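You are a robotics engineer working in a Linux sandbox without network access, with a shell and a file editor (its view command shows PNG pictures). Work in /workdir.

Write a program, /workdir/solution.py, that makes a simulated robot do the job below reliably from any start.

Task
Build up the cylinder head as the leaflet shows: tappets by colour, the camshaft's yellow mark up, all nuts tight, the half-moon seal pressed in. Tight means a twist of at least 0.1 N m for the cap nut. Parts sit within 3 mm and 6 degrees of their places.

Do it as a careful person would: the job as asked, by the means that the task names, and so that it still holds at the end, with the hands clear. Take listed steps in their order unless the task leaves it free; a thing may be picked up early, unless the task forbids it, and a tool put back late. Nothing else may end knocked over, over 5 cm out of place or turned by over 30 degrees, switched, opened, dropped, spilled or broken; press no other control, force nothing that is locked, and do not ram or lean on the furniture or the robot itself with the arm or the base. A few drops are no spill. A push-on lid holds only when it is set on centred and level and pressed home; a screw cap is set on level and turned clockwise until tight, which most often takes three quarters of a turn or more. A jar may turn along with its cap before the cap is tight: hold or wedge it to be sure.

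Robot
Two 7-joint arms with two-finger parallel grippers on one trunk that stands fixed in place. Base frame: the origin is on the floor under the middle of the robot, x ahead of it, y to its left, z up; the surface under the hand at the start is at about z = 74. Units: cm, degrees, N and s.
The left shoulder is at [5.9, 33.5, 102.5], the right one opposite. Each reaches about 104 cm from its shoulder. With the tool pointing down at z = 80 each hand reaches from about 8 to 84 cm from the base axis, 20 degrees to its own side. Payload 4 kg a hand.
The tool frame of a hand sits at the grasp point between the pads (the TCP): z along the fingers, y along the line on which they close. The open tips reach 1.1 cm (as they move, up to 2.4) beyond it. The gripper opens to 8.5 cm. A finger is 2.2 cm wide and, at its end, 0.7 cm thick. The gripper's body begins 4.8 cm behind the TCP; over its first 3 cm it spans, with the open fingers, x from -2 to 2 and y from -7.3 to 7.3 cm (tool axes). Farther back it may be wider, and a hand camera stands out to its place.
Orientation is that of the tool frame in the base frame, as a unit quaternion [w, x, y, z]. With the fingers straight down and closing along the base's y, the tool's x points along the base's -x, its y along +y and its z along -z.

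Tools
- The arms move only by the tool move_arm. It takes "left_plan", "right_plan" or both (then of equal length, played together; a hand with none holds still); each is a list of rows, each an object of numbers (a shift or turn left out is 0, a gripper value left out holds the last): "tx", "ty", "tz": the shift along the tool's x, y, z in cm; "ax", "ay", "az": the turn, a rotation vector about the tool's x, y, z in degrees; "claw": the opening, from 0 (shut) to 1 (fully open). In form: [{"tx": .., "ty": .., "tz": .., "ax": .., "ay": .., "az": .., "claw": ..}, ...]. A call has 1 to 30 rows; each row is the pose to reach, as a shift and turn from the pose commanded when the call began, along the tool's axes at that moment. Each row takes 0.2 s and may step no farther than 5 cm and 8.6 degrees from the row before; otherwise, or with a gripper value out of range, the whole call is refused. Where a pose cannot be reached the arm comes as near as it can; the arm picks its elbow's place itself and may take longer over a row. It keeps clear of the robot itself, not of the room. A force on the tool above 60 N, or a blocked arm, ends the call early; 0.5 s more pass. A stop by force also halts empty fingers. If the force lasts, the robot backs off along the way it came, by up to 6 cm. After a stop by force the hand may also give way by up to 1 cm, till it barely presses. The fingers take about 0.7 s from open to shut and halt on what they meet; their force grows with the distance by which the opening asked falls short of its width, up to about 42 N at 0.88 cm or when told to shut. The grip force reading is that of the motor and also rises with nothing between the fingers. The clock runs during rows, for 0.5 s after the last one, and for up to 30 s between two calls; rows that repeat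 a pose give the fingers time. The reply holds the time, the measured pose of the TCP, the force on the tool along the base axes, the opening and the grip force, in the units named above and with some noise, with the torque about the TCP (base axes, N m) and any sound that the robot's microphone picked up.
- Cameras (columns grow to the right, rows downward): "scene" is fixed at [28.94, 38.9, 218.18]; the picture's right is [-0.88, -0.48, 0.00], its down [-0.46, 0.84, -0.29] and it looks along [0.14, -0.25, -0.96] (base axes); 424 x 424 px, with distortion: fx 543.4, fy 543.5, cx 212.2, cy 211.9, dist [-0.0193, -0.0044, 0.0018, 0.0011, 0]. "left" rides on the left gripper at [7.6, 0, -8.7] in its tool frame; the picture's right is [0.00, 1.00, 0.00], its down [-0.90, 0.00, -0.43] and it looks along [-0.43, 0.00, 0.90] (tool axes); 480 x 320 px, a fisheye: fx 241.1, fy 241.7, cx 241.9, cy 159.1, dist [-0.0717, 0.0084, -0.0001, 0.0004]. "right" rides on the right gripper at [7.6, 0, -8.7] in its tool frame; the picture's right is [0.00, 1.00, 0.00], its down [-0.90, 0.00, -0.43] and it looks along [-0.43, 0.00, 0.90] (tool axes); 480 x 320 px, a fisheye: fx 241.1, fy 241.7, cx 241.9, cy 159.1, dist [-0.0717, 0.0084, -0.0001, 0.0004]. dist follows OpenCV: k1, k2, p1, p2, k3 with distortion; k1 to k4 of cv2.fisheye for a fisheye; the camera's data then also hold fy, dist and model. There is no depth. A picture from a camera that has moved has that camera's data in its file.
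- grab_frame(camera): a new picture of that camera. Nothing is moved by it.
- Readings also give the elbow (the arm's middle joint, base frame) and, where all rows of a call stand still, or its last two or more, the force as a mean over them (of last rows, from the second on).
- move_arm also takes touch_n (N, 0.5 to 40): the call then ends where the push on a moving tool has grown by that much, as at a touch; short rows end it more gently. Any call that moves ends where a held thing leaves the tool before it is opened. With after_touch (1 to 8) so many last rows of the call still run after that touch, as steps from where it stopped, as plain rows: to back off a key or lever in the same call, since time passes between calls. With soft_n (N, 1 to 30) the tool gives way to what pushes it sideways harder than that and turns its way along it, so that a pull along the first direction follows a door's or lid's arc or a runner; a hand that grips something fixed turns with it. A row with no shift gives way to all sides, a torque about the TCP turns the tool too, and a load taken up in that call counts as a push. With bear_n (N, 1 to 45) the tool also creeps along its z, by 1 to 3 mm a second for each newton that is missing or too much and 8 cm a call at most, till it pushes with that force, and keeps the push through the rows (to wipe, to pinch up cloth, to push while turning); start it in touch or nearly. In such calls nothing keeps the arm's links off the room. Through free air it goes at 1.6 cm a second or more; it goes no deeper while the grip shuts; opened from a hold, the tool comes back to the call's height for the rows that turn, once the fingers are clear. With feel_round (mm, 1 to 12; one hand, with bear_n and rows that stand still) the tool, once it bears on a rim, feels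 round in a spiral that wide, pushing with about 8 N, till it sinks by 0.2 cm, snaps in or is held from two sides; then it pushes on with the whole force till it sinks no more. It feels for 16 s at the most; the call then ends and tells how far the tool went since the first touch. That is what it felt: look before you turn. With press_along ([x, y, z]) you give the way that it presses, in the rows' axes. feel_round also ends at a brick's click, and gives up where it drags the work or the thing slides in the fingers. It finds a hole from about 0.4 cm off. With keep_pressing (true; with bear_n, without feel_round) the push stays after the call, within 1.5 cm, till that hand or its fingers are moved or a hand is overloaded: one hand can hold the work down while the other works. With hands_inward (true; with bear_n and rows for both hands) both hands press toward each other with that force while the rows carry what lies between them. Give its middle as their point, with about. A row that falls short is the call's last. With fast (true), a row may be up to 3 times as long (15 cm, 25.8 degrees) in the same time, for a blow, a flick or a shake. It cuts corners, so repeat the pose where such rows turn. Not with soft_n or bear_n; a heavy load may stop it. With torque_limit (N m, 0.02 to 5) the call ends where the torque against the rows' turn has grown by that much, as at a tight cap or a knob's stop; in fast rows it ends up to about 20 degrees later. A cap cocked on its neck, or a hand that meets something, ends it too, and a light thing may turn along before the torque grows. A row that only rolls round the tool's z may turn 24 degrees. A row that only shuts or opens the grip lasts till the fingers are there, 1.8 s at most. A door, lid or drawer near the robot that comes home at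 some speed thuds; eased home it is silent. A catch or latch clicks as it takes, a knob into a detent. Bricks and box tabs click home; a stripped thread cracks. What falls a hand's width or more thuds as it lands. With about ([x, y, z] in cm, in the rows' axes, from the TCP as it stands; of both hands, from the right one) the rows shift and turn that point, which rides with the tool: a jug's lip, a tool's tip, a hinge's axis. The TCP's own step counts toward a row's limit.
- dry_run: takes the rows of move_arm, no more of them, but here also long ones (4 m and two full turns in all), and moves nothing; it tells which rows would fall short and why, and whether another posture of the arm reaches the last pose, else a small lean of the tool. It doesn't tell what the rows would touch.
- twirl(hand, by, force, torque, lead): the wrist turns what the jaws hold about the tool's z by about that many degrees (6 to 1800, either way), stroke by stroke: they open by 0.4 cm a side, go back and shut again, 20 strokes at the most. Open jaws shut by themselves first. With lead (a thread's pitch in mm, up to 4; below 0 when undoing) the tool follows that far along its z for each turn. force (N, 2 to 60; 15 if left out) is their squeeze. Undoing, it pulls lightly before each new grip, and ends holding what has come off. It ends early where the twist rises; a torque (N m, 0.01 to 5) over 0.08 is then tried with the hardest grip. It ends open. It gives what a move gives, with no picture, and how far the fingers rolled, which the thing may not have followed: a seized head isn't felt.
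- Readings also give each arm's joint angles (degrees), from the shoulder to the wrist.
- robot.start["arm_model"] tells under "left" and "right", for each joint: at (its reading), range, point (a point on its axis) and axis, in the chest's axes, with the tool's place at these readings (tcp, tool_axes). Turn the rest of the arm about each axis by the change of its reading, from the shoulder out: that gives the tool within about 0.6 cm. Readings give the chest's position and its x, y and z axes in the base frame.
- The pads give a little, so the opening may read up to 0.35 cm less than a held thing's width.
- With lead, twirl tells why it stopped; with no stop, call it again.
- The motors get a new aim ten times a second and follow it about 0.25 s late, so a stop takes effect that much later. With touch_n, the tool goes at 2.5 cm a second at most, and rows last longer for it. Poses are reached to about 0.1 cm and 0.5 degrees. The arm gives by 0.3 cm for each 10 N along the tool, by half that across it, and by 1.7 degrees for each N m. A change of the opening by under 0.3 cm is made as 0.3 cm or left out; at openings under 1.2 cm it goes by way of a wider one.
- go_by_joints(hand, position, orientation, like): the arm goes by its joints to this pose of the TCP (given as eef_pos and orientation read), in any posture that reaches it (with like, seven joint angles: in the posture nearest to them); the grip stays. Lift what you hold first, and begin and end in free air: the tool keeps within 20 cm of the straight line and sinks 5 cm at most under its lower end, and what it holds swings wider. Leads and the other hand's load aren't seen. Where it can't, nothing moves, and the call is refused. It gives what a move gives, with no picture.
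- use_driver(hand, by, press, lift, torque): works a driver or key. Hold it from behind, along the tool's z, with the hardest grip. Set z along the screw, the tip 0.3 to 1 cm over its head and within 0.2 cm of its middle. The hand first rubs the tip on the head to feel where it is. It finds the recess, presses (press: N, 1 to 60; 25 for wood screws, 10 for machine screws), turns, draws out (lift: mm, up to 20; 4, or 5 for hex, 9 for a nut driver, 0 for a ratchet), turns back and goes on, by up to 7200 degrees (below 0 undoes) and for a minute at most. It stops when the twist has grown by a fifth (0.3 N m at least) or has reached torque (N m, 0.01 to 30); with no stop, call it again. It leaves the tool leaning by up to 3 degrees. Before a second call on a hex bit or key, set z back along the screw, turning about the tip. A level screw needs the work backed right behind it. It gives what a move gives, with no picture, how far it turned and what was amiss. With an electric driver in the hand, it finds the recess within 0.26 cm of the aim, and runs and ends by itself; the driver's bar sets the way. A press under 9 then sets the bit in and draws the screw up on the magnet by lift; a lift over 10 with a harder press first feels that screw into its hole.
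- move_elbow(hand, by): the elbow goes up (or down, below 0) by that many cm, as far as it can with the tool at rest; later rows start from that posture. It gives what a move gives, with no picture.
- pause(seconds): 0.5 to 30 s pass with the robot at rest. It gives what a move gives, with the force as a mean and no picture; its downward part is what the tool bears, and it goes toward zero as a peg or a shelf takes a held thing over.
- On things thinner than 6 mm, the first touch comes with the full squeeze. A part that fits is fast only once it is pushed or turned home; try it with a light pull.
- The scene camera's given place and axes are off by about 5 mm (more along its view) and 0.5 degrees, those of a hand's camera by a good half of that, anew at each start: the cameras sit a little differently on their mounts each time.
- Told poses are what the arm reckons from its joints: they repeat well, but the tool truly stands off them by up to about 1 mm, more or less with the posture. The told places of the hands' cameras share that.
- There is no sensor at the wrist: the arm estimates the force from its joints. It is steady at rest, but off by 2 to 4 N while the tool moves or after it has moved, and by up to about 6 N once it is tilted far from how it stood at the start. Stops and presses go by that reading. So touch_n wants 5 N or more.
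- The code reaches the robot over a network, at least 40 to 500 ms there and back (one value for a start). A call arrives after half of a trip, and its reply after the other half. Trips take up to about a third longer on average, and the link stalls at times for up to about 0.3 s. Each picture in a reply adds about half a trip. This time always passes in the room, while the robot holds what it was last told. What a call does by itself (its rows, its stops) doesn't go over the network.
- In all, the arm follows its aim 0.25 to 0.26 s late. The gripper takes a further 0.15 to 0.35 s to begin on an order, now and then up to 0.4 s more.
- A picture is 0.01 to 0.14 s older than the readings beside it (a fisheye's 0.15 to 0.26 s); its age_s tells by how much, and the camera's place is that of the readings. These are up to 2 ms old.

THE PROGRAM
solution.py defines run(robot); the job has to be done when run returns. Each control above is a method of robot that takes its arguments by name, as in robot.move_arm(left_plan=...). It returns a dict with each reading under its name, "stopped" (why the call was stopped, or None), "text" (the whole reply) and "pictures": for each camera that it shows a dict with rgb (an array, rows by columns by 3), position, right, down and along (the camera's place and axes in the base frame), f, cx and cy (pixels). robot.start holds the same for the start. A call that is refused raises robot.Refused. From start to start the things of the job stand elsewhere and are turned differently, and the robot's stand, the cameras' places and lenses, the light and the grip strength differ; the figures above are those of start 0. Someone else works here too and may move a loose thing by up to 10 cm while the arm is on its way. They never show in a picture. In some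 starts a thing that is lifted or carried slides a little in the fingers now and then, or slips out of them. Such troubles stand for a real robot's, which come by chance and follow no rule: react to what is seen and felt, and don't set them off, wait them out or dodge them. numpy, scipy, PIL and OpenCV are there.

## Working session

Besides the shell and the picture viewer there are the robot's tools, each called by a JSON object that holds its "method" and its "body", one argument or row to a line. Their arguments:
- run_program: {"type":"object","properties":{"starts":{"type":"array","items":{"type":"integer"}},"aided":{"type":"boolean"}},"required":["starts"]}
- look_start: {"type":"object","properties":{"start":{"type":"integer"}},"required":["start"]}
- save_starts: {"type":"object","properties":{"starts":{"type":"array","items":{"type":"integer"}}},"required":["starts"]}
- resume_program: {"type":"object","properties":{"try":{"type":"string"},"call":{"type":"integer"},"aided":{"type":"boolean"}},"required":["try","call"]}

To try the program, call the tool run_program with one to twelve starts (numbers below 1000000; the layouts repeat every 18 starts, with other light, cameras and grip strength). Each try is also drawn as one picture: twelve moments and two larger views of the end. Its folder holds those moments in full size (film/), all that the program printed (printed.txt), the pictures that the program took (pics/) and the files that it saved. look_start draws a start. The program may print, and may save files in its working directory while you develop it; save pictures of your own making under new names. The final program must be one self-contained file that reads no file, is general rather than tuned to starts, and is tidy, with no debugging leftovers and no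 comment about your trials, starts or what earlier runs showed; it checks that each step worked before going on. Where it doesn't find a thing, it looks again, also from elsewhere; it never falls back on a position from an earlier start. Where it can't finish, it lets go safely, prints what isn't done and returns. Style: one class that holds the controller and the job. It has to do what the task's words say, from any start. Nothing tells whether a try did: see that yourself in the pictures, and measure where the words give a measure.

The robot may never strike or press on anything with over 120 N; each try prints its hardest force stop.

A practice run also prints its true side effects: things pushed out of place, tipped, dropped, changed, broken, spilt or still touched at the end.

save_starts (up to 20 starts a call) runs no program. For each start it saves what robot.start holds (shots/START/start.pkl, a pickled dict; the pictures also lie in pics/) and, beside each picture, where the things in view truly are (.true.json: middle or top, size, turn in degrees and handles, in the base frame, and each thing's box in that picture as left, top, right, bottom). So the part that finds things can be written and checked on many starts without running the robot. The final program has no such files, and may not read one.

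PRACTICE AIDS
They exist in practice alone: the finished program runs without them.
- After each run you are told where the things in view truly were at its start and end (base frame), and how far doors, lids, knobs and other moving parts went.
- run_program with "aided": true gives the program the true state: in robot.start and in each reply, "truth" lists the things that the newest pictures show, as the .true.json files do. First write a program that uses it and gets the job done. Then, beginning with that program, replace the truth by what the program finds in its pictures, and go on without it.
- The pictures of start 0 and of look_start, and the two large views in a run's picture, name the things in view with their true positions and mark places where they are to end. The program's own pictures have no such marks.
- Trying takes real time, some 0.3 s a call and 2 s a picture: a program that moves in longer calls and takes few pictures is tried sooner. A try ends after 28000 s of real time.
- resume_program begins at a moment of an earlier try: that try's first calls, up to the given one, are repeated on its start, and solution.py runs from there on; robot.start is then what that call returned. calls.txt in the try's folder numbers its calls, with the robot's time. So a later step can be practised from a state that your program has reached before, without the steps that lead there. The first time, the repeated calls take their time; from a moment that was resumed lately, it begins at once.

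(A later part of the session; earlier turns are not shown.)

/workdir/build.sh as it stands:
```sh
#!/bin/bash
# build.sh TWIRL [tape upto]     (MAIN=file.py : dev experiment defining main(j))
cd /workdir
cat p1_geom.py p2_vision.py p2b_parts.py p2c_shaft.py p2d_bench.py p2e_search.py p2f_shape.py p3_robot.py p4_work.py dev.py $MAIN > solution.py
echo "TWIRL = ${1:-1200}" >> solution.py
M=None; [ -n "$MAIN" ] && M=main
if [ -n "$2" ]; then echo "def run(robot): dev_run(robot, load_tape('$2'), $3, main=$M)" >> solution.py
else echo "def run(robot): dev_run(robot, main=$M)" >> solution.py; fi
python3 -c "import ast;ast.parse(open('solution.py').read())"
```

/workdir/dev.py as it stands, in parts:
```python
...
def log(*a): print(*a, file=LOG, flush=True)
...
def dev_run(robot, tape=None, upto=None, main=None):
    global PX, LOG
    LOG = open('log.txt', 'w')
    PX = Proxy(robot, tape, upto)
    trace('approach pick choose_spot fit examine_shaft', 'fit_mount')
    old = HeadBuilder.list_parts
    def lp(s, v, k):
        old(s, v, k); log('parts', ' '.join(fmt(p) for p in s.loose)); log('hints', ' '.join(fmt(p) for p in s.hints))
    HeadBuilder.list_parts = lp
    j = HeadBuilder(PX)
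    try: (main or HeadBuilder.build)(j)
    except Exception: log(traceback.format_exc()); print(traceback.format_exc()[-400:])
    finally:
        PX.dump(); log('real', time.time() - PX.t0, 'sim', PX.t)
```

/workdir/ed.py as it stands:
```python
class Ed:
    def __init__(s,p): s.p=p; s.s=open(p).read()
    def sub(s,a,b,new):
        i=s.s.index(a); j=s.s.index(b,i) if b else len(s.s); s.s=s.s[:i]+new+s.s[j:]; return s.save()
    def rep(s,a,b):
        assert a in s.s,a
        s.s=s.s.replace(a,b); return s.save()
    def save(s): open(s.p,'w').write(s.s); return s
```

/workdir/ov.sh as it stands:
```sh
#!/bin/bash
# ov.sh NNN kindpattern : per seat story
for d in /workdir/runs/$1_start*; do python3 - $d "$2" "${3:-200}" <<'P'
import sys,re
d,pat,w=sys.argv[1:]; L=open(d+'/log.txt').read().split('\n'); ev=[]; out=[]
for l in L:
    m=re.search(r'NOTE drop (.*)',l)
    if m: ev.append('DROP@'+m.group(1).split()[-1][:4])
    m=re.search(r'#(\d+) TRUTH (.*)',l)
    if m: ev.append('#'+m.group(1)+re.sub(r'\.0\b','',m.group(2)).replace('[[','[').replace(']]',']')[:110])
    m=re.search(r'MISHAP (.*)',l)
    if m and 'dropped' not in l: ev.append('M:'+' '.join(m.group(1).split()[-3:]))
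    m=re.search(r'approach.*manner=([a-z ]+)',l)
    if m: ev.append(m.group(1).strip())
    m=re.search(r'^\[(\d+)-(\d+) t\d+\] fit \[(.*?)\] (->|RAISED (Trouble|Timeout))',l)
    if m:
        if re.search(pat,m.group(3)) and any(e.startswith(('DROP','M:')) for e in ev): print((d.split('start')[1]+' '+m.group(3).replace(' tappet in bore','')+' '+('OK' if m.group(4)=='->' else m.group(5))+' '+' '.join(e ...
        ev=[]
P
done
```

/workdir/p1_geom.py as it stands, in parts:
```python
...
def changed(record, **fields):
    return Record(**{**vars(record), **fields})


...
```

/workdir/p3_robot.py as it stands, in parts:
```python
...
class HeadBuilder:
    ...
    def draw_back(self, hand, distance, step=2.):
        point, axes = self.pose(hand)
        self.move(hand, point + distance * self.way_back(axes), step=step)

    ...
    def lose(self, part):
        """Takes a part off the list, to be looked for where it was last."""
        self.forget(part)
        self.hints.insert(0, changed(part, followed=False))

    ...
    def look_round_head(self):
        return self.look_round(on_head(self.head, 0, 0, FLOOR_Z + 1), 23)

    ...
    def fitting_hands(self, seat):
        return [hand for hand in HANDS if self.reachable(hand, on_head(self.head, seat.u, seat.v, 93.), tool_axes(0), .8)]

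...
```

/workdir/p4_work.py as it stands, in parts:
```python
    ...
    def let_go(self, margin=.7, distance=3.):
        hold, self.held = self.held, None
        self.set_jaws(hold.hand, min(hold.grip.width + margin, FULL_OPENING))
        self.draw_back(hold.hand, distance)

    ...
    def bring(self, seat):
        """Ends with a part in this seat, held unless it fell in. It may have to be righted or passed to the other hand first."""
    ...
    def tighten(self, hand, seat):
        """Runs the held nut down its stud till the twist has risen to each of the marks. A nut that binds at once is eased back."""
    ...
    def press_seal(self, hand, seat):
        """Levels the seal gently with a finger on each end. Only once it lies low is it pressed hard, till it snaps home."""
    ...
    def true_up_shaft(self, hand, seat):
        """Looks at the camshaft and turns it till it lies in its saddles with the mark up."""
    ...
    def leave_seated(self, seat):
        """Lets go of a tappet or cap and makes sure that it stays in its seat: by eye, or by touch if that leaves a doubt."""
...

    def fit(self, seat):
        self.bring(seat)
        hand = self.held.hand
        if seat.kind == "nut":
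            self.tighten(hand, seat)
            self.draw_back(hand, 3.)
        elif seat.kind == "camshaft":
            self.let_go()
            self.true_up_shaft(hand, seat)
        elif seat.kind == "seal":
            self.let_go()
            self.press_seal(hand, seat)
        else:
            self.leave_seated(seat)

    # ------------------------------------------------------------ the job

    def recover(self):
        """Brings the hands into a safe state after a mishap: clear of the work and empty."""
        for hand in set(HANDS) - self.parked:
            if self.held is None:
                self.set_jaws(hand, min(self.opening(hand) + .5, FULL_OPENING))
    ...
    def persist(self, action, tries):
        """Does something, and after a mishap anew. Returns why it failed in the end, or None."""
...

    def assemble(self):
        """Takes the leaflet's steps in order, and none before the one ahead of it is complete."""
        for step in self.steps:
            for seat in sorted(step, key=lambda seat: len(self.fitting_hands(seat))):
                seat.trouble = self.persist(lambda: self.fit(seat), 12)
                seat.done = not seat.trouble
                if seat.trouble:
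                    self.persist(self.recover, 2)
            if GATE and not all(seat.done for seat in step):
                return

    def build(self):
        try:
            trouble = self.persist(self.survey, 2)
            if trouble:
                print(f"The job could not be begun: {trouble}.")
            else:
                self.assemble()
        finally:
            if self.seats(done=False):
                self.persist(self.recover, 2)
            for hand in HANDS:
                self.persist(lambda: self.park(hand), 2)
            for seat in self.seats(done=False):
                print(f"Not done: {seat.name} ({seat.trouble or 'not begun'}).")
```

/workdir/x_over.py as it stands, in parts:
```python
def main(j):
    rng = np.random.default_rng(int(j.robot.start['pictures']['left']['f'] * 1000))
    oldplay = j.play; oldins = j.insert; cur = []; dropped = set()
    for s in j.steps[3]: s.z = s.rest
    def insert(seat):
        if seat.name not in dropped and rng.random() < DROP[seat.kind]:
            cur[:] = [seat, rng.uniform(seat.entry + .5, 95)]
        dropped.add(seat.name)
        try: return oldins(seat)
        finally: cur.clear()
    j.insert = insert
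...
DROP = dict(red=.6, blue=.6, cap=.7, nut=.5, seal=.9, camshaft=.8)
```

```bash
cd /workdir && python3 - <<'E'
from ed import Ed
e=Ed('p4_work.py')
e.sub('    def fit(self, seat):','    # ------------------------------------------------------------ the job','''    def fit(self, seat):
        if seat.kind == "cap" and not self.bare_head:
            self.bare_head = self.look_round_head()
        self.bring(seat)
        if seat.done:
            return
        hand = self.held.hand
        if seat.kind == "nut":
            self.tighten(hand, seat)
            self.draw_back(hand, 3.)
        elif seat.kind == "camshaft":
            self.let_go()
            self.true_up_shaft(hand, seat)
        elif seat.kind == "seal":
            self.let_go()
            self.press_seal(hand, seat)
        else:
            self.leave_seated(seat)
        seat.done = True

''')
e.sub('    def assemble(self):','    def build(self):','''    def work_on(self, seat):
        """Tries to fill a seat, with a fresh look at the parts that could not be gripped before."""
        while self.stuck:
            self.lose(changed(self.stuck.pop(), failed=[]))
        seat.trouble = None
        seat.trouble = self.persist(lambda: self.fit(seat), 12)
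        if seat.trouble:
            self.persist(self.recover, 2)

    def assemble(self):
        """Takes the leaflet's steps in order, each in two rounds if need be, and none before the one ahead of it is complete."""
        for step in self.steps:
            for seat in 2 * sorted(step, key=lambda seat: len(self.fitting_hands(seat))):
                if not seat.done:
                    self.work_on(seat)
            if GATE and not all(seat.done for seat in step):
                return

''')
e=Ed('x_over.py')
e.rep("rng = np.random.default_rng(int(j.robot.start['pictures']['left']['f'] * 1000))","rng = np.random.default_rng(int(j.robot.start['pictures']['left']['rgb'].sum()))")
e.sub('DROP = ',None,'DROP = dict(red=0, blue=0, cap=0, nut=.7, seal=1, camshaft=0)\n')
E
grep -n "stuck" p*.py | cut -c1-150; MAIN=x_over.py ./build.sh 60; rm -rf runs/023_start*/pics runs/024_start*/pics
```

```text
p3_robot.py:24:        self.loose, self.stuck, self.hints, self.held = [], [], [], None
p3_robot.py:324:        parts = [part for part in self.loose + self.stuck if all(part is not other for other in but)]
p3_robot.py:556:            self.stuck.append(parts[0])
p4_work.py:399:        while self.stuck:
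p4_work.py:400:            self.lose(changed(self.stuck.pop(), failed=[]))
```

```bash
cd /workdir && python3 - <<'E'
from ed import Ed
e=Ed('x_over.py')
e.rep("cur = []; dropped = set()","cur = []; dropped = []\n    DROP = PROFILES[rng.integers(len(PROFILES))]; log(DROP)\n    if not DROP['seal']: j.steps[3:] = [[], []]")
e.rep("if seat.name not in dropped and rng.random() < DROP[seat.kind]:","if rng.random() < DROP[seat.kind] - dropped.count(seat.name):").rep("dropped.add(seat.name)","dropped.append(seat.name)")
e.sub('DROP = dict',None,'PROFILES = [dict(red=0, blue=0, cap=0, nut=.6, seal=3, camshaft=0)] * 2 + [dict(red=.4, blue=.4, cap=1.3, nut=0, seal=0, camshaft=0)]\nBUDGET = 6500\n')
Ed('dev.py').rep("print(traceback.format_exc()[-400:])","print(traceback.format_exc()[-60:])")
E
MAIN=x_over.py ./build.sh 60
```

```text
(no output)
```

{"method": "run_program", "body": {
  "starts": [1,2,4,6,8,9,13,14],
  "aided": true
}}

```text
start 1: the program ran to its end; ended at 1863 s after 1134 calls; force stops 0; side effects: none; picture: runs/025_start1/film.png
truly, at the start (base frame, cm): inlet tappet middle [49.1, 33.1, 76.1], turned -80.0 degrees; exhaust tappet middle [41.8, 37.4, 76.1], turned -80.0 degrees; inlet tappet middle [43.8, 26.5, 76.1], turned -80.0 degrees; exhaust tappet middle [65.8, 28.8, 75.3], turned -137.0 degrees; inlet tappet middle [52.7, 20.1, 75.3], turned 24.0 degrees; exhaust tappet middle [42.8, 32.0, 76.1], turned -80.0 degrees; camshaft middle [35.6, -0.1, 77.4], turned -80.0 degrees; bearing cap middle [76.4, -38.3, 75.0], turned 103.0 degrees; bearing cap middle [44.9, -44.9, 75.0], turned 106.0 degrees; bearing cap middle [54.8, -20.0, 75.0], turned 18.0 degrees; cap nut middle [58.9, -16.7, 74.7], turned -157.0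 degrees; cap nut middle [40.5, -24.4, 74.7], turned -129.0 degrees; cap nut middle [50.0, -25.2, 74.7], turned -67.0 degrees; cap nut middle [47.2, -32.7, 74.7], turned 105.0 degrees; cap nut middle [42.3, -32.8, 74.7], turned -89.0 degrees; cap nut middle [53.8, -34.6, 74.7], turned -147.0 degrees
truly, at the end (base frame, cm): inlet tappet middle [52.8, -5.5, 81.4], turned -158.0 degrees; exhaust tappet middle [50.6, 6.7, 81.4], turned -160.0 degrees; inlet tappet middle [51.2, 3.1, 81.4], turned -153.0 degrees; exhaust tappet middle [53.8, -10.6, 81.4], turned 155.0 degrees; inlet tappet middle [49.7, 11.8, 81.4], turned -150.0 degrees; exhaust tappet middle [52.2, -2.0, 81.4], turned -105.0 degrees; camshaft middle [51.3, 2.8, 84.2], turned -80.0 degrees; bearing cap middle [51.7, 0.5, 85.2], turned -80.0 degrees; bearing cap middle [53.3, -8.0, 85.2], turned -80.0 degrees; bearing cap middle [50.1, 9.2, 85.2], turned -80.0 degrees; cap nut middle [52.6, 9.7, 87.6], turned 120.0 degrees; cap nut middle [49.3, 0.1, 87.6], turned -172.0 degrees; cap nut middle [54.2, 1.0, 87.6], turned -114.0 degrees; cap nut middle [50.8, -8.6, 87.6], turned 55.0 degrees; cap nut middle [55.7, -7.7, 87.6], turned -122.0 degrees; cap nut middle [47.7, 8.8, 87.6], turned -98.0 degrees

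start 2: the program ran to its end; ended at 3478 s after 1846 calls; force stops 0; side effects: none; picture: runs/025_start2/film.png
truly, at the start (base frame, cm): inlet tappet middle [86.7, 22.5, 75.3], turned -53.0 degrees; exhaust tappet middle [63.7, 45.4, 75.3], turned -32.0 degrees; inlet tappet middle [63.1, 23.3, 76.1], turned -98.0 degrees; exhaust tappet middle [85.8, 41.2, 75.3], turned 84.0 degrees; inlet tappet middle [69.4, 22.4, 76.1], turned -98.0 degrees; exhaust tappet middle [63.9, 28.5, 76.1], turned -95.0 degrees; camshaft middle [47.1, 0.4, 77.4], turned -98.0 degrees; bearing cap middle [67.0, -26.0, 75.0], turned -90.0 degrees; bearing cap middle [69.1, -37.8, 75.0], turned 7.0 degrees; bearing cap middle [38.9, -38.3, 75.0], turned -7.0 degrees; cap nut middle [58.6, -21.7, 74.7], turned -95.0 degrees; cap nut middle [43.1, -22.6, 74.7], turned 117.0 degrees; cap nut middle [60.8, -29.8, 74.7], turned -131.0 degrees; cap nut middle [48.1, -20.8, 74.7], turned 105.0 degrees; cap nut middle [48.9, -37.0, 74.7], turned -141.0 degrees; cap nut middle [50.3, -45.4, 74.7], turned -90.0 degrees
truly, at the end (base frame, cm): inlet tappet middle [63.0, -1.3, 81.4], turned -141.0 degrees; inlet tappet middle [64.2, 7.4, 81.4], turned 172.0 degrees; exhaust tappet middle [63.5, 2.3, 81.4], turned -22.0 degrees; inlet tappet middle [61.8, -10.0, 81.4], turned -131.0 degrees; camshaft middle [62.9, -1.8, 84.2], turned -98.0 degrees; bearing cap middle [62.7, -3.9, 85.2], turned -98.0 degrees; bearing cap middle [63.8, 4.8, 85.2], turned -98.0 degrees; bearing cap middle [61.4, -12.6, 85.2], turned 82.0 degrees; cap nut middle [61.3, 5.2, 87.6], turned -176.0 degrees; cap nut middle [66.0, -14.9, 82.5], turned 97.0 degrees; cap nut middle [59.0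, -12.3, 87.6], turned 172.0 degrees; cap nut middle [66.3, 4.5, 87.6], turned 124.0 degrees; cap nut middle [65.1, -4.2, 87.6], turned 177.0 degrees; cap nut middle [60.2, -3.6, 87.6], turned -64.0 degrees
Not done: nut 2 (the nut was not gripped squarely).

start 4: the program ran to its end; ended at 1736 s after 839 calls; force stops 0; side effects: none; picture: runs/025_start4/film.png
truly, at the start (base frame, cm): inlet tappet middle [64.6, 34.9, 75.3], turned 156.0 degrees; exhaust tappet middle [48.9, 42.0, 75.3], turned -152.0 degrees; inlet tappet middle [47.6, 24.2, 76.1], turned -88.0 degrees; exhaust tappet middle [50.3, 47.5, 75.3], turned -76.0 degrees; inlet tappet middle [67.3, 12.6, 75.3], turned -125.0 degrees; exhaust tappet middle [47.1, 29.7, 76.1], turned -84.0 degrees; camshaft middle [37.4, -1.7, 77.4], turned -84.0 degrees; bearing cap middle [69.4, -10.9, 75.0], turned 14.0 degrees; bearing cap middle [65.8, 1.9, 75.0], turned 142.0 degrees; bearing cap middle [63.0, -19.8, 75.0], turned -38.0 degrees; cap nut middle [46.3, -21.6, 74.7], turned -33.0 degrees; cap nut middle [38.2, -20.4, 74.7], turned 77.0 degrees; cap nut middle [49.9, -34.6, 74.7], turned -50.0 degrees; cap nut middle [37.6, -35.0, 74.7], turned -45.0 degrees; cap nut middle [66.5, -34.8, 74.7], turned -19.0 degrees; cap nut middle [54.0, -52.1, 74.7], turned -16.0 degrees
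truly, at the end (base frame, cm): exhaust tappet middle [54.7, -13.6, 81.4], turned 134.0 degrees; inlet tappet middle [54.2, -8.4, 81.4], turned 164.0 degrees; camshaft middle [53.3, -0.1, 84.2], turned -84.0 degrees; bearing cap middle [54.4, -11.0, 85.2], turned 96.0 degrees; bearing cap middle [52.7, 6.4, 85.2], turned -84.0 degrees; bearing cap middle [53.5, -2.3, 85.2], turned 96.0 degrees; cap nut middle [46.3, -21.6, 74.7], turned -33.0 degrees; cap nut middle [38.2, -20.4, 74.7], turned 77.0 degrees; cap nut middle [49.9, -34.6, 74.7], turned -50.0 degrees; cap nut middle [37.6, -35.0, 74.7], turned -45.0 degrees; cap nut middle [66.5, -34.8, 74.7], turned -19.0 degrees; cap nut middle [54.0, -52.1, 74.7], turned -16.0 degrees; half-moon seal middle [63.1, -44.1, 74.9], turned -168.0 degrees

start 6: the program ran to its end; ended at 4735 s after 2285 calls; force stops 0; side effects: none; picture: runs/025_start6/film.png
truly, at the start (base frame, cm): inlet tappet middle [52.8, 24.3, 76.1], turned -85.0 degrees; exhaust tappet middle [35.6, 24.1, 75.3], turned -86.0 degrees; inlet tappet middle [47.0, 18.2, 76.1], turned -85.0 degrees; exhaust tappet middle [52.3, 29.8, 76.1], turned -85.0 degrees; inlet tappet middle [40.8, 13.2, 75.3], turned -110.0 degrees; exhaust tappet middle [46.5, 23.7, 76.1], turned -85.0 degrees; camshaft middle [36.5, -7.6, 77.4], turned -85.0 degrees; bearing cap middle [69.1, -38.9, 75.0], turned 89.0 degrees; bearing cap middle [66.0, -31.6, 75.0], turned -174.0 degrees; bearing cap middle [63.9, -21.7, 75.0], turned -4.0 degrees; cap nut middle [56.1, -26.6, 74.7], turned -90.0 degrees; cap nut middle [52.1, -29.7, 74.7], turned 131.0 degrees; cap nut middle [56.3, -31.2, 74.7], turned -63.0 degrees; cap nut middle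 [43.9, -33.3, 74.7], turned -50.0 degrees; cap nut middle [47.3, -41.0, 74.7], turned 78.0 degrees; cap nut middle [49.8, -34.5, 74.7], turned 171.0 degrees
truly, at the end (base frame, cm): inlet tappet middle [51.6, 3.0, 81.4], turned -159.0 degrees; exhaust tappet middle [52.8, -10.9, 81.4], turned -158.0 degrees; inlet tappet middle [52.4, -5.8, 81.4], turned -151.0 degrees; exhaust tappet middle [52.1, -2.2, 81.4], turned -126.0 degrees; inlet tappet middle [53.2, -14.6, 81.4], turned -168.0 degrees; exhaust tappet middle [53.6, -19.7, 81.4], turned 46.0 degrees; camshaft middle [52.4, -6.2, 84.2], turned -85.0 degrees; bearing cap middle [53.4, -17.1, 85.2], turned -85.0 degrees; bearing cap middle [52.6, -8.4, 85.2], turned -83.0 degrees; bearing cap middle [51.8, 0.4, 85.2], turned -84.0 degrees; cap nut middle [51.4, 0.4, 86.9], turned -106.0 degrees; cap nut middle [47.2, 1.7, 82.5], turned 121.0 degrees; cap nut middle [55.1, -8.1, 87.6], turned -63.0 degrees; cap nut middle [50.1, -8.6, 87.6], turned -61.0 degrees; cap nut middle [56.4, -10.3, 82.6], turned 176.0 degrees; cap nut middle [50.1, -11.1, 82.6], turned -9.0 degrees
          ^^^^^^^^^^^^^^^^^^^^^^^^^^^^
TimeoutError: budget

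start 8: the program ran to its end; ended at 3116 s after 1660 calls; force stops 0; side effects: none; picture: runs/025_start8/film.png
truly, at the start (base frame, cm): inlet tappet middle [52.4, 46.4, 76.1], turned -77.0 degrees; exhaust tappet middle [29.2, 43.8, 75.3], turned 27.0 degrees; inlet tappet middle [53.9, 32.0, 75.3], turned 70.0 degrees; exhaust tappet middle [51.2, 51.7, 76.1], turned -77.0 degrees; inlet tappet middle [62.8, 43.7, 75.3], turned 38.0 degrees; exhaust tappet middle [46.4, 45.1, 76.1], turned -56.0 degrees; camshaft middle [40.2, 12.6, 77.4], turned -77.0 degrees; bearing cap middle [59.5, -36.0, 75.0], turned -1.0 degrees; bearing cap middle [65.1, -10.1, 75.0], turned -35.0 degrees; bearing cap middle [42.1, -14.7, 75.0], turned 125.0 degrees; cap nut middle [67.9, -3.4, 74.7], turned 3.0 degrees; cap nut middle [49.8, -12.5, 74.7], turned -69.0 degrees; cap nut middle [48.1, -8.5, 74.7], turned -107.0 degrees; cap nut middle [57.2, -13.0, 74.7], turned -30.0 degrees; cap nut middle [79.1, -20.5, 74.7], turned -33.0 degrees; cap nut middle [56.3, -5.7, 74.7], turned -115.0 degrees
truly, at the end (base frame, cm): inlet tappet middle [53.8, 25.1, 81.4], turned 145.0 degrees; exhaust tappet middle [56.8, 11.4, 81.4], turned -92.0 degrees; exhaust tappet middle [58.8, 2.8, 81.4], turned 46.0 degrees; exhaust tappet middle [54.9, 20.0, 81.4], turned -148.0 degrees; camshaft middle [55.8, 16.2, 84.2], turned -77.0 degrees; bearing cap middle [54.4, 22.6, 85.2], turned -76.0 degrees; bearing cap middle [58.2, 5.3, 85.2], turned 102.0 degrees; bearing cap middle [56.3, 13.9, 85.2], turned 101.0 degrees; cap nut middle [55.8, 4.8, 87.6], turned -112.0 degrees; cap nut middle [58.7, 14.5, 87.6], turned 71.0 degrees; cap nut middle [56.8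, 23.1, 87.6], turned -100.0 degrees; cap nut middle [52.0, 22.0, 87.6], turned -33.0 degrees; cap nut middle [60.6, 5.9, 87.6], turned -113.0 degrees; cap nut middle [53.9, 13.4, 87.6], turned 75.0 degrees; half-moon seal middle [59.7, -1.3, 83.2], turned 102.0 degrees

start 9: the program ran to its end; ended at 1664 s after 862 calls; force stops 0; side effects: none; picture: runs/025_start9/film.png
truly, at the start (base frame, cm): inlet tappet middle [64.7, 16.8, 76.1], turned -100.0 degrees; exhaust tappet middle [49.6, 22.6, 75.3], turned 104.0 degrees; inlet tappet middle [57.4, 12.5, 76.1], turned -100.0 degrees; exhaust tappet middle [65.7, 22.2, 76.1], turned -100.0 degrees; inlet tappet middle [63.7, 11.4, 76.1], turned -100.0 degrees; exhaust tappet middle [58.5, 18.0, 76.1], turned -104.0 degrees; camshaft middle [40.5, -9.6, 77.4], turned -100.0 degrees; bearing cap middle [67.9, -24.8, 75.0], turned 163.0 degrees; bearing cap middle [38.4, -39.5, 75.0], turned 84.0 degrees; bearing cap middle [63.0, -42.4, 75.0], turned 11.0 degrees; cap nut middle [55.2, -33.3, 74.7], turned -69.0 degrees; cap nut middle [45.7, -31.8, 74.7], turned 1.0 degrees; cap nut middle [42.3, -35.9, 74.7], turned 88.0 degrees; cap nut middle [50.9, -36.7, 74.7], turned -31.0 degrees; cap nut middle [49.3, -41.8, 74.7], turned -102.0 degrees; cap nut middle [45.3, -42.7, 74.7], turned 152.0 degrees
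truly, at the end (base frame, cm): inlet tappet middle [57.8, -3.4, 81.4], turned 178.0 degrees; exhaust tappet middle [53.8, -25.8, 81.4], turned 129.0 degrees; inlet tappet middle [54.7, -20.7, 81.4], turned -61.0 degrees; camshaft middle [56.2, -12.5, 84.2], turned -100.0 degrees; bearing cap middle [57.4, -6.0, 85.2], turned 80.0 degrees; bearing cap middle [55.8, -14.6, 85.2], turned 80.0 degrees; bearing cap middle [54.3, -23.3, 85.2], turned 80.0 degrees; cap nut middle [55.2, -33.3, 74.7], turned -69.0 degrees; cap nut middle [45.7, -31.8, 74.7], turned 1.0 degrees; cap nut middle [42.3, -35.9, 74.7], turned 88.0 degrees; cap nut middle [50.9, -36.7, 74.7], turned -31.0 degrees; cap nut middle [49.3, -41.8, 74.7], turned -102.0 degrees; cap nut middle [45.3, -42.7, 74.7], turned 152.0 degrees; half-moon seal middle [35.0, -57.2, 74.9], turned 46.0 degrees

start 13: the program ran to its end; ended at 1741 s after 1045 calls; force stops 0; side effects: none; picture: runs/025_start13/film.png
truly, at the start (base frame, cm): inlet tappet middle [69.4, 25.9, 75.3], turned 123.0 degrees; exhaust tappet middle [44.0, 33.3, 75.3], turned -46.0 degrees; inlet tappet middle [54.5, 21.1, 76.1], turned -95.0 degrees; exhaust tappet middle [65.7, 42.4, 75.3], turned -143.0 degrees; inlet tappet middle [60.9, 20.6, 76.1], turned -95.0 degrees; exhaust tappet middle [54.9, 26.6, 76.1], turned -95.0 degrees; camshaft middle [39.8, -2.6, 77.4], turned -95.0 degrees; bearing cap middle [70.9, -12.3, 75.0], turned 142.0 degrees; bearing cap middle [71.1, -42.5, 75.0], turned 18.0 degrees; bearing cap middle [37.1, -43.4, 75.0], turned -115.0 degrees; cap nut middle [41.6, -24.9, 74.7], turned 179.0 degrees; cap nut middle [38.3, -32.2, 74.7], turned 24.0 degrees; cap nut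 middle [45.1, -27.6, 74.7], turned -71.0 degrees; cap nut middle [55.6, -31.5, 74.7], turned 98.0 degrees; half-moon seal middle [55.0, -55.8, 74.9], turned -153.0 degrees
truly, at the end (base frame, cm): inlet tappet middle [55.1, -12.3, 81.4], turned 29.0 degrees; exhaust tappet middle [54.7, -17.4, 81.4], turned -34.0 degrees; inlet tappet middle [56.5, 5.3, 81.4], turned -169.0 degrees; inlet tappet middle [55.8, -3.5, 81.4], turned -169.0 degrees; exhaust tappet middle [56.1, 0.1, 81.4], turned -145.0 degrees; camshaft middle [55.8, -4.0, 84.2], turned -95.0 degrees; bearing cap middle [55.6, -6.1, 85.2], turned -94.0 degrees; bearing cap middle [54.9, -14.9, 85.2], turned 84.0 degrees; bearing cap middle [56.3, 2.6, 85.2], turned -95.0 degrees; cap nut middle [58.8, 2.5, 87.6], turned 124.0 degrees; cap nut middle [53.1, -5.9, 87.6], turned 178.0 degrees; cap nut middle [53.8, 2.9, 87.6], turned 74.0 degrees; cap nut middle [57.4, -15.0, 87.6], turned -11.0 degrees; cap nut middle [58.1, -6.3, 87.6], turned -122.0 degrees; cap nut middle [52.4, -14.7, 87.6], turned -9.0 degrees; half-moon seal middle [54.4, -21.6, 83.2], turned -95.0 degrees

start 14: the program ran to its end; ended at 4529 s after 2170 calls; force stops 1, the hardest at 80 N; side effects: none; picture: runs/025_start14/film.png
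truly, at the start (base frame, cm): inlet tappet middle [52.9, 21.8, 76.1], turned -78.0 degrees; exhaust tappet middle [45.5, 25.9, 76.1], turned -78.0 degrees; inlet tappet middle [54.6, 7.2, 75.3], turned -145.0 degrees; exhaust tappet middle [58.8, 30.8, 75.3], turned -177.0 degrees; inlet tappet middle [62.9, 14.7, 75.3], turned -45.0 degrees; exhaust tappet middle [46.6, 20.5, 76.1], turned -78.0 degrees; camshaft middle [40.4, -11.8, 77.4], turned -78.0 degrees; bearing cap middle [57.6, -60.0, 75.0], turned -32.0 degrees; bearing cap middle [79.5, -41.4, 75.0], turned 113.0 degrees; bearing cap middle [68.1, -6.6, 75.0], turned 13.0 degrees; cap nut middle [45.2, -32.0, 74.7], turned 47.0 degrees; cap nut middle [49.0, -35.5, 74.7], turned -20.0 degrees; cap nut middle [56.4, -40.9, 74.7], turned 56.0 degrees; cap nut middle [71.6, -37.6, 74.7], turned 129.0 degrees; cap nut middle [64.8, -42.2, 74.7], turned 18.0 degrees; half-moon seal middle [62.1, -50.9, 75.9], turned -78.0 degrees
truly, at the end (base frame, cm): exhaust tappet middle [57.1, -13.2, 81.4], turned -44.0 degrees; exhaust tappet middle [55.2, -4.5, 81.4], turned 113.0 degrees; inlet tappet middle [57.8, -16.7, 81.4], turned -19.0 degrees; exhaust tappet middle [58.9, -21.8, 81.4], turned -35.0 degrees; camshaft middle [56.1, -8.6, 84.2], turned -78.0 degrees; bearing cap middle [58.4, -19.2, 85.2], turned 103.0 degrees; bearing cap middle [56.5, -10.6, 85.2], turned -78.0 degrees; bearing cap middle [54.7, -2.1, 85.2], turned 102.0 degrees; cap nut middle [57.1, -1.5, 87.6], turned -119.0 degrees; cap nut middle [52.2, -2.6, 87.6], turned 112.0 degrees; cap nut middle [63.3, -20.5, 82.6], turned -84.0 degrees; cap nut middle [55.9, -19.8, 87.6], turned 57.0 degrees; cap nut middle [54.1, -11.2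, 87.6], turned 121.0 degrees; cap nut middle [55.7, -15.0, 82.5], turned 124.0 degrees; half-moon seal middle [62.1, -50.9, 75.9], turned -78.0 degrees; cylinder head leaflet middle [85.6, -1.9, 87.3], turned -74.0 degrees
          ^^^^^^^^^^^^^^^^^^^^^^^^^^^^
TimeoutError: budget
```

```bash
cd /workdir; sed -i "s/    m=re.search(r'#(\\\\d+) TRUTH (.\*)',l)/    m=re.search(r'#(\\\\d+) TRUTH (?:\\\\[.*?\\\\]\\\\]|\\\\[\\\\]) (.*)',l)/" ov.sh; grep TRUTH ov.sh; ./ov.sh 025 'nut|seal|bearing' 210 | sed -e 's/M:not gripped squarely/X/g' -e 's/\[\[/[/g' -e 's/half-moon //'
```

```text
    m=re.search(r'#(\d+) TRUTH (?:\[.*?\]\]|\[\]) (.*)',l)
1 nut 1 OK direct DROP@90.0 #442[-8.7,-2.5,87.6],-95,0,0,0.42] direct
1 nut 5 OK direct DROP@90.0 #567[8.8,-2.5,87.6],-12,0,0,0.4] direct
1 nut 6 OK indirect direct DROP@90.4 #634[8.8,2.5,87.6],-100,0,0,0.45] direct
1 seal OK direct DROP@88.7 #686[-15.8,0,84],2,0,0,0.45] cramped X #718[-15.8,0,84],-178,0,-18,0.44] cramped #753[-22.4,3,75],22,0,0,0.42] direct DROP@93.2 #784[-22.8,12.6,75],38,1
13 nut 1 OK direct DROP@93.4 #442[-12,-4.1,82.7],22,90,0,0.37] cramped X #475[-12.4,-4,82.7],10,90,0,0.41] cramped #513[-16.2,-17.4,74.9],164,90,0,0.41] indirect #549[-16.8,-19.3,74.7],15,0
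13 nut 3 OK direct DROP@90.4 #606[-0,-2.4,87.6],145,0,0,0.41] direct
13 nut 5 OK direct DROP@90.5 #681[8.8,-2.5,87.7],164,0,0,0.37] direct
13 seal OK direct DROP@93.3 #752[-15.7,0.1,83.3],174,0,0,0.4] cramped #788[-22.2,5.3,75],33,0,0,0.44] direct DROP@88.1 #823[-16.1,0,84.2],152,-110,0,0.35] cramped M:of the fingers #855[-19.1,2.3,75],1
14 bearing cap 1 OK direct M:under the fingers #371[-41.1,-14.7,75],53,0,0,0.28] #390[-41.2,-14.8,75],53,0,0,0.27] direct
14 bearing cap 3 OK M:bearing cap 3 #480[1.5,12.2,75],103,0,0,0.3] cramped #514[-21.4,12.3,75],93,0,0,0.29] direct
14 nut 1 OK direct DROP@90.4 #576[-8.8,-2.5,87.7],143,0,0,0.45] direct
14 nut 3 OK direct DROP@93.5 #622[-11.3,4.4,82.7],-87,90,0,0.45] drag #646[-11.3,4.4,82.7],-88,90,0,0.38] by feel X #673[-11.3,4.3,82.7],-88,90,0,0.39] by feel X #701[-
14 nut 5 OK direct DROP@93.5 #1355[11.4,-2.6,82.7],-45,90,0,0.35] by feel X #1384[11.4,-2.5,82.7],139,90,0,0.35] by feel X #1411[11.4,-2.6,82.7],-43,90,0,0.3] by feel M
14 nut 6 OK M:the nut 6 #1588[-6.8,9.8,74.7],-5,0,0,0.36] cramped #1623[-5.3,13.6,74.7],2,0,0,0.44] direct DROP@90.4 #1656[8.8,2.5,87.6],88,0,0,0.43] direct
2 nut 4 OK direct DROP@90.3 #560[-10.4,4.9,82.5],-45,0,0,0.31] by feel X #587[-10.4,4.9,82.5],70,180,0,0.33] by feel X #615[-10.4,4.9,82.5],78,0,0,0.26] by feel M:not g
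2 nut 3 OK direct M:in the fingers direct
2 nut 5 OK indirect direct DROP@90.4 #1054[4.4,-2.7,82.7],-28,90,0,0.4] #1074[4.4,-2.7,82.7],-31,90,0,0.42] cramped #1111[17.5,-11.9,74.9],-62,90,0,0.46] indirect #1147[17.1,-15.9,74.7],22,0,0,0.42] direct
2 seal OK #1188[-10.5,4.9,82.3],167,90,0,0.28] by feel X #1215[-10.3,4.8,82.5],-46,0,0,0.29] by feel X #1243[-10.4,4.9,82.5],-46,0,0,0.37] by feel M:not gripp
4 bearing cap 1 OK direct DROP@91.0 #538[-8.6,0,85.2],7,0,0,0.33]
4 bearing cap 2 OK indirect M:under the fingers #567[-21.6,3.1,75],57,0,0,0.3] #586[-21.7,3.1,75],57,0,0,0.3] indirect direct DROP@91.0 #638[0,-0,85.2],-174,0,0,0.24]
4 bearing cap 3 OK indirect direct DROP@90.6 #697[8.9,-0.1,85.3],6,-90,0,0.24] indirect #743[59.1,-5.3,75],19,-180,0,0.31] indirect #779[58.4,-8.7,74.9],34,-90,0,0.31] indirect #816[58.8,-12.6,75],37,0,0,0.27] 
6 nut 3 OK direct DROP@93.4 #505[-1.2,4.7,82.5],68,180,0,0.36] #524[-1.2,4.7,82.5],8,180,0,0.32] drag #550[-2.2,4.3,82.7],159,90,0,0.37] drag #576[-2.2,3.6,82.7],167,90,0,0.42] by feel X #6
6 nut 4 OK direct M:under the fingers #1537[-29.9,-3.9,74.7],35,0,0,0.41] #1557[-29.9,-3.9,74.7],38,0,0,0.43] direct
6 nut 6 Timeout direct DROP@89.6 #1616[-2.4,-2.8,82.7],167,90,0,0.41] #1636[-2.4,-2.8,82.7],168,90,0,0.36] by feel X #1667[-2.2,3.6,82.7],166,90,0,0.43] #1687[-2.2,3.6,82.7],166,90,0,0.43] 
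8 nut 4 OK direct DROP@93.5 #634[4.6,1.7,82.7],-139,90,0,0.32] #654[4.5,1.7,82.7],-142,90,0,0.38] drag #678[4.5,1.7,82.7],-140,90,0,0.39] drag #704[4.8,1.9,82.7],-142,90,0,0.42] by feel X #
8 nut 5 OK direct DROP@90.4 #1022[8.8,-2.5,87.7],2,0,0,0.4] direct
8 nut 6 OK direct DROP@90.4 #1068[9.1,2.6,88.2],174,31,0,0.39] indirect #1102[19.1,10.9,74.7],40,0,0,0.37] direct
8 nut 2 OK indirect direct M:under the fingers #1193[-37.8,8.7,74.7],27,0,0,0.48] direct
8 seal OK indirect direct DROP@90.8 M:it was seen #1320None #1339[-15.1,0.1,83.8],13,-47,0,0.5] cramped #1376[-33.7,-10.7,74.8],-143,90,0,0.55] indirect #1411[-28.7,-13.9,75],155,0,0,0.48] direct DROP
9 bearing cap 1 OK direct DROP@91.0 #595[-8.8,0.1,85.2],-10,0,0,0.3]
9 bearing cap 2 OK direct DROP@91.0 #629[-1.7,-0.6,85.9],-9,39,22,0.37] indirect #668[19,-16.4,75],2,0,0,0.29] direct
9 bearing cap 3 OK direct DROP@91.0 #726[9.2,-0.4,86.5],126,-130,-12,0.34] indirect #762[19.2,-16.6,74.9],3,90,0,0.3] indirect #799[19.2,-16.6,75],7,0,0,0.3] direct DROP@91.0 #832[8.8,0.1,85.5],168,90,-9,0.25] 
```

```bash
cd /workdir; ls; wc -l p*.py dev.py x_*.py
```

```text
a.py
brief.sh
build.sh
cases
cases.idx
cases.py
cd.py
cd2.py
cd3.py
cl.sh
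crop.py
cs.sh
cv.py
dev.py
dl.sh
ds.py
e.py
ed.py
ev.py
final.py
fp.py
geo.py
gs.py
lg.sh
lib.py
mont.py
mp.py
o1
o2
old
orc.py
ov.sh
p1_geom.py
p2_vision.py
p2b_parts.py
p2c_shaft.py
p2d_bench.py
p2e_search.py
p2f_shape.py
p3_robot.py
p4_work.py
pics
rank.py
rings.py
runs
shots
slips.py
solution.py
st.py
start0
states
t1.py
t10.py
t11.py
t12.py
t13.py
t14.py
t15.py
t16.py
t17.py
t2.py
t3.py
t4.py
t5.py
t6.py
t7.py
t8.py
t9.py
tapeio.py
tp.py
truth.py
v
x_cam.py
x_capdata.py
x_drag.py
x_drop.py
x_over.py
x_seal.py
x_topple.py
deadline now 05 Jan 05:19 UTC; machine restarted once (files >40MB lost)
run 014: twirl does 900deg/call (72 s), tight after ~2150; stop ok at torque .15; fingers roll over hex at ~.25 (no loosening). tapes now chunked (tapeio.load). ed.py: Ed(path).rep/.sub edit helper
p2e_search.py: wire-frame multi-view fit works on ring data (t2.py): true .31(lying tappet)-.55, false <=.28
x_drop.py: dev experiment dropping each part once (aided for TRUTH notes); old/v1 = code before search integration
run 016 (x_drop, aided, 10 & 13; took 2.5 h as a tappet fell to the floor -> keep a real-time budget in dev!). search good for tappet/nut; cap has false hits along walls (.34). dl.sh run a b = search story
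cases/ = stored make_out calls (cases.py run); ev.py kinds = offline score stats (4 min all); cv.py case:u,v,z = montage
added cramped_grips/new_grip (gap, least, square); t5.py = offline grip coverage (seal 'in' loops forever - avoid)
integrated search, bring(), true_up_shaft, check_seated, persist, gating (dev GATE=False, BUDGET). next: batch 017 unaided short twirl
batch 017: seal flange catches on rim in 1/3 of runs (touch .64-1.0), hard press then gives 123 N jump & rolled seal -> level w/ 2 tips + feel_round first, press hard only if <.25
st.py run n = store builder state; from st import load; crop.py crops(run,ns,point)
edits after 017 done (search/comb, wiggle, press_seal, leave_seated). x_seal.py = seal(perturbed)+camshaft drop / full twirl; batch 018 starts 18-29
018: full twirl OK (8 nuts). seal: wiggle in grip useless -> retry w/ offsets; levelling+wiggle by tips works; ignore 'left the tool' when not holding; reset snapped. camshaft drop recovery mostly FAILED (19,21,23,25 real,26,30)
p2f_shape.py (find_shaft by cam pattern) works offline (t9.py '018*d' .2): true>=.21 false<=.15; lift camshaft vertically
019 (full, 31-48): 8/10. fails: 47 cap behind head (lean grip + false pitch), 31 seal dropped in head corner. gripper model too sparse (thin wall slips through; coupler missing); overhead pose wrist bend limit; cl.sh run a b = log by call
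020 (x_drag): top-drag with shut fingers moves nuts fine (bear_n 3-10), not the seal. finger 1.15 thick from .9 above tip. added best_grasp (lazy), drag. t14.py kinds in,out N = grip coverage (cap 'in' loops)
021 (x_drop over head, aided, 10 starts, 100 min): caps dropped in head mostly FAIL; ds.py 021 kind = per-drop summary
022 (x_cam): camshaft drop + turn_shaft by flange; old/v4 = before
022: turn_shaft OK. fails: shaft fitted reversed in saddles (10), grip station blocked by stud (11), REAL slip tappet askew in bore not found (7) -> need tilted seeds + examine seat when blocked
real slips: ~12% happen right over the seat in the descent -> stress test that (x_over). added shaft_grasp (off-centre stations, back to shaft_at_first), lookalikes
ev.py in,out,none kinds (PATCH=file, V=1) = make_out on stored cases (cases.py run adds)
   253 p1_geom.py
   135 p2_vision.py
   140 p2b_parts.py
    58 p2c_shaft.py
   230 p2d_bench.py
   195 p2e_search.py
    89 p2f_shape.py
   579 p3_robot.py
   428 p4_work.py
    73 dev.py
    29 x_cam.py
    22 x_capdata.py
    33 x_drag.py
    37 x_drop.py
    44 x_over.py
    33 x_seal.py
    53 x_topple.py
  2431 total
```

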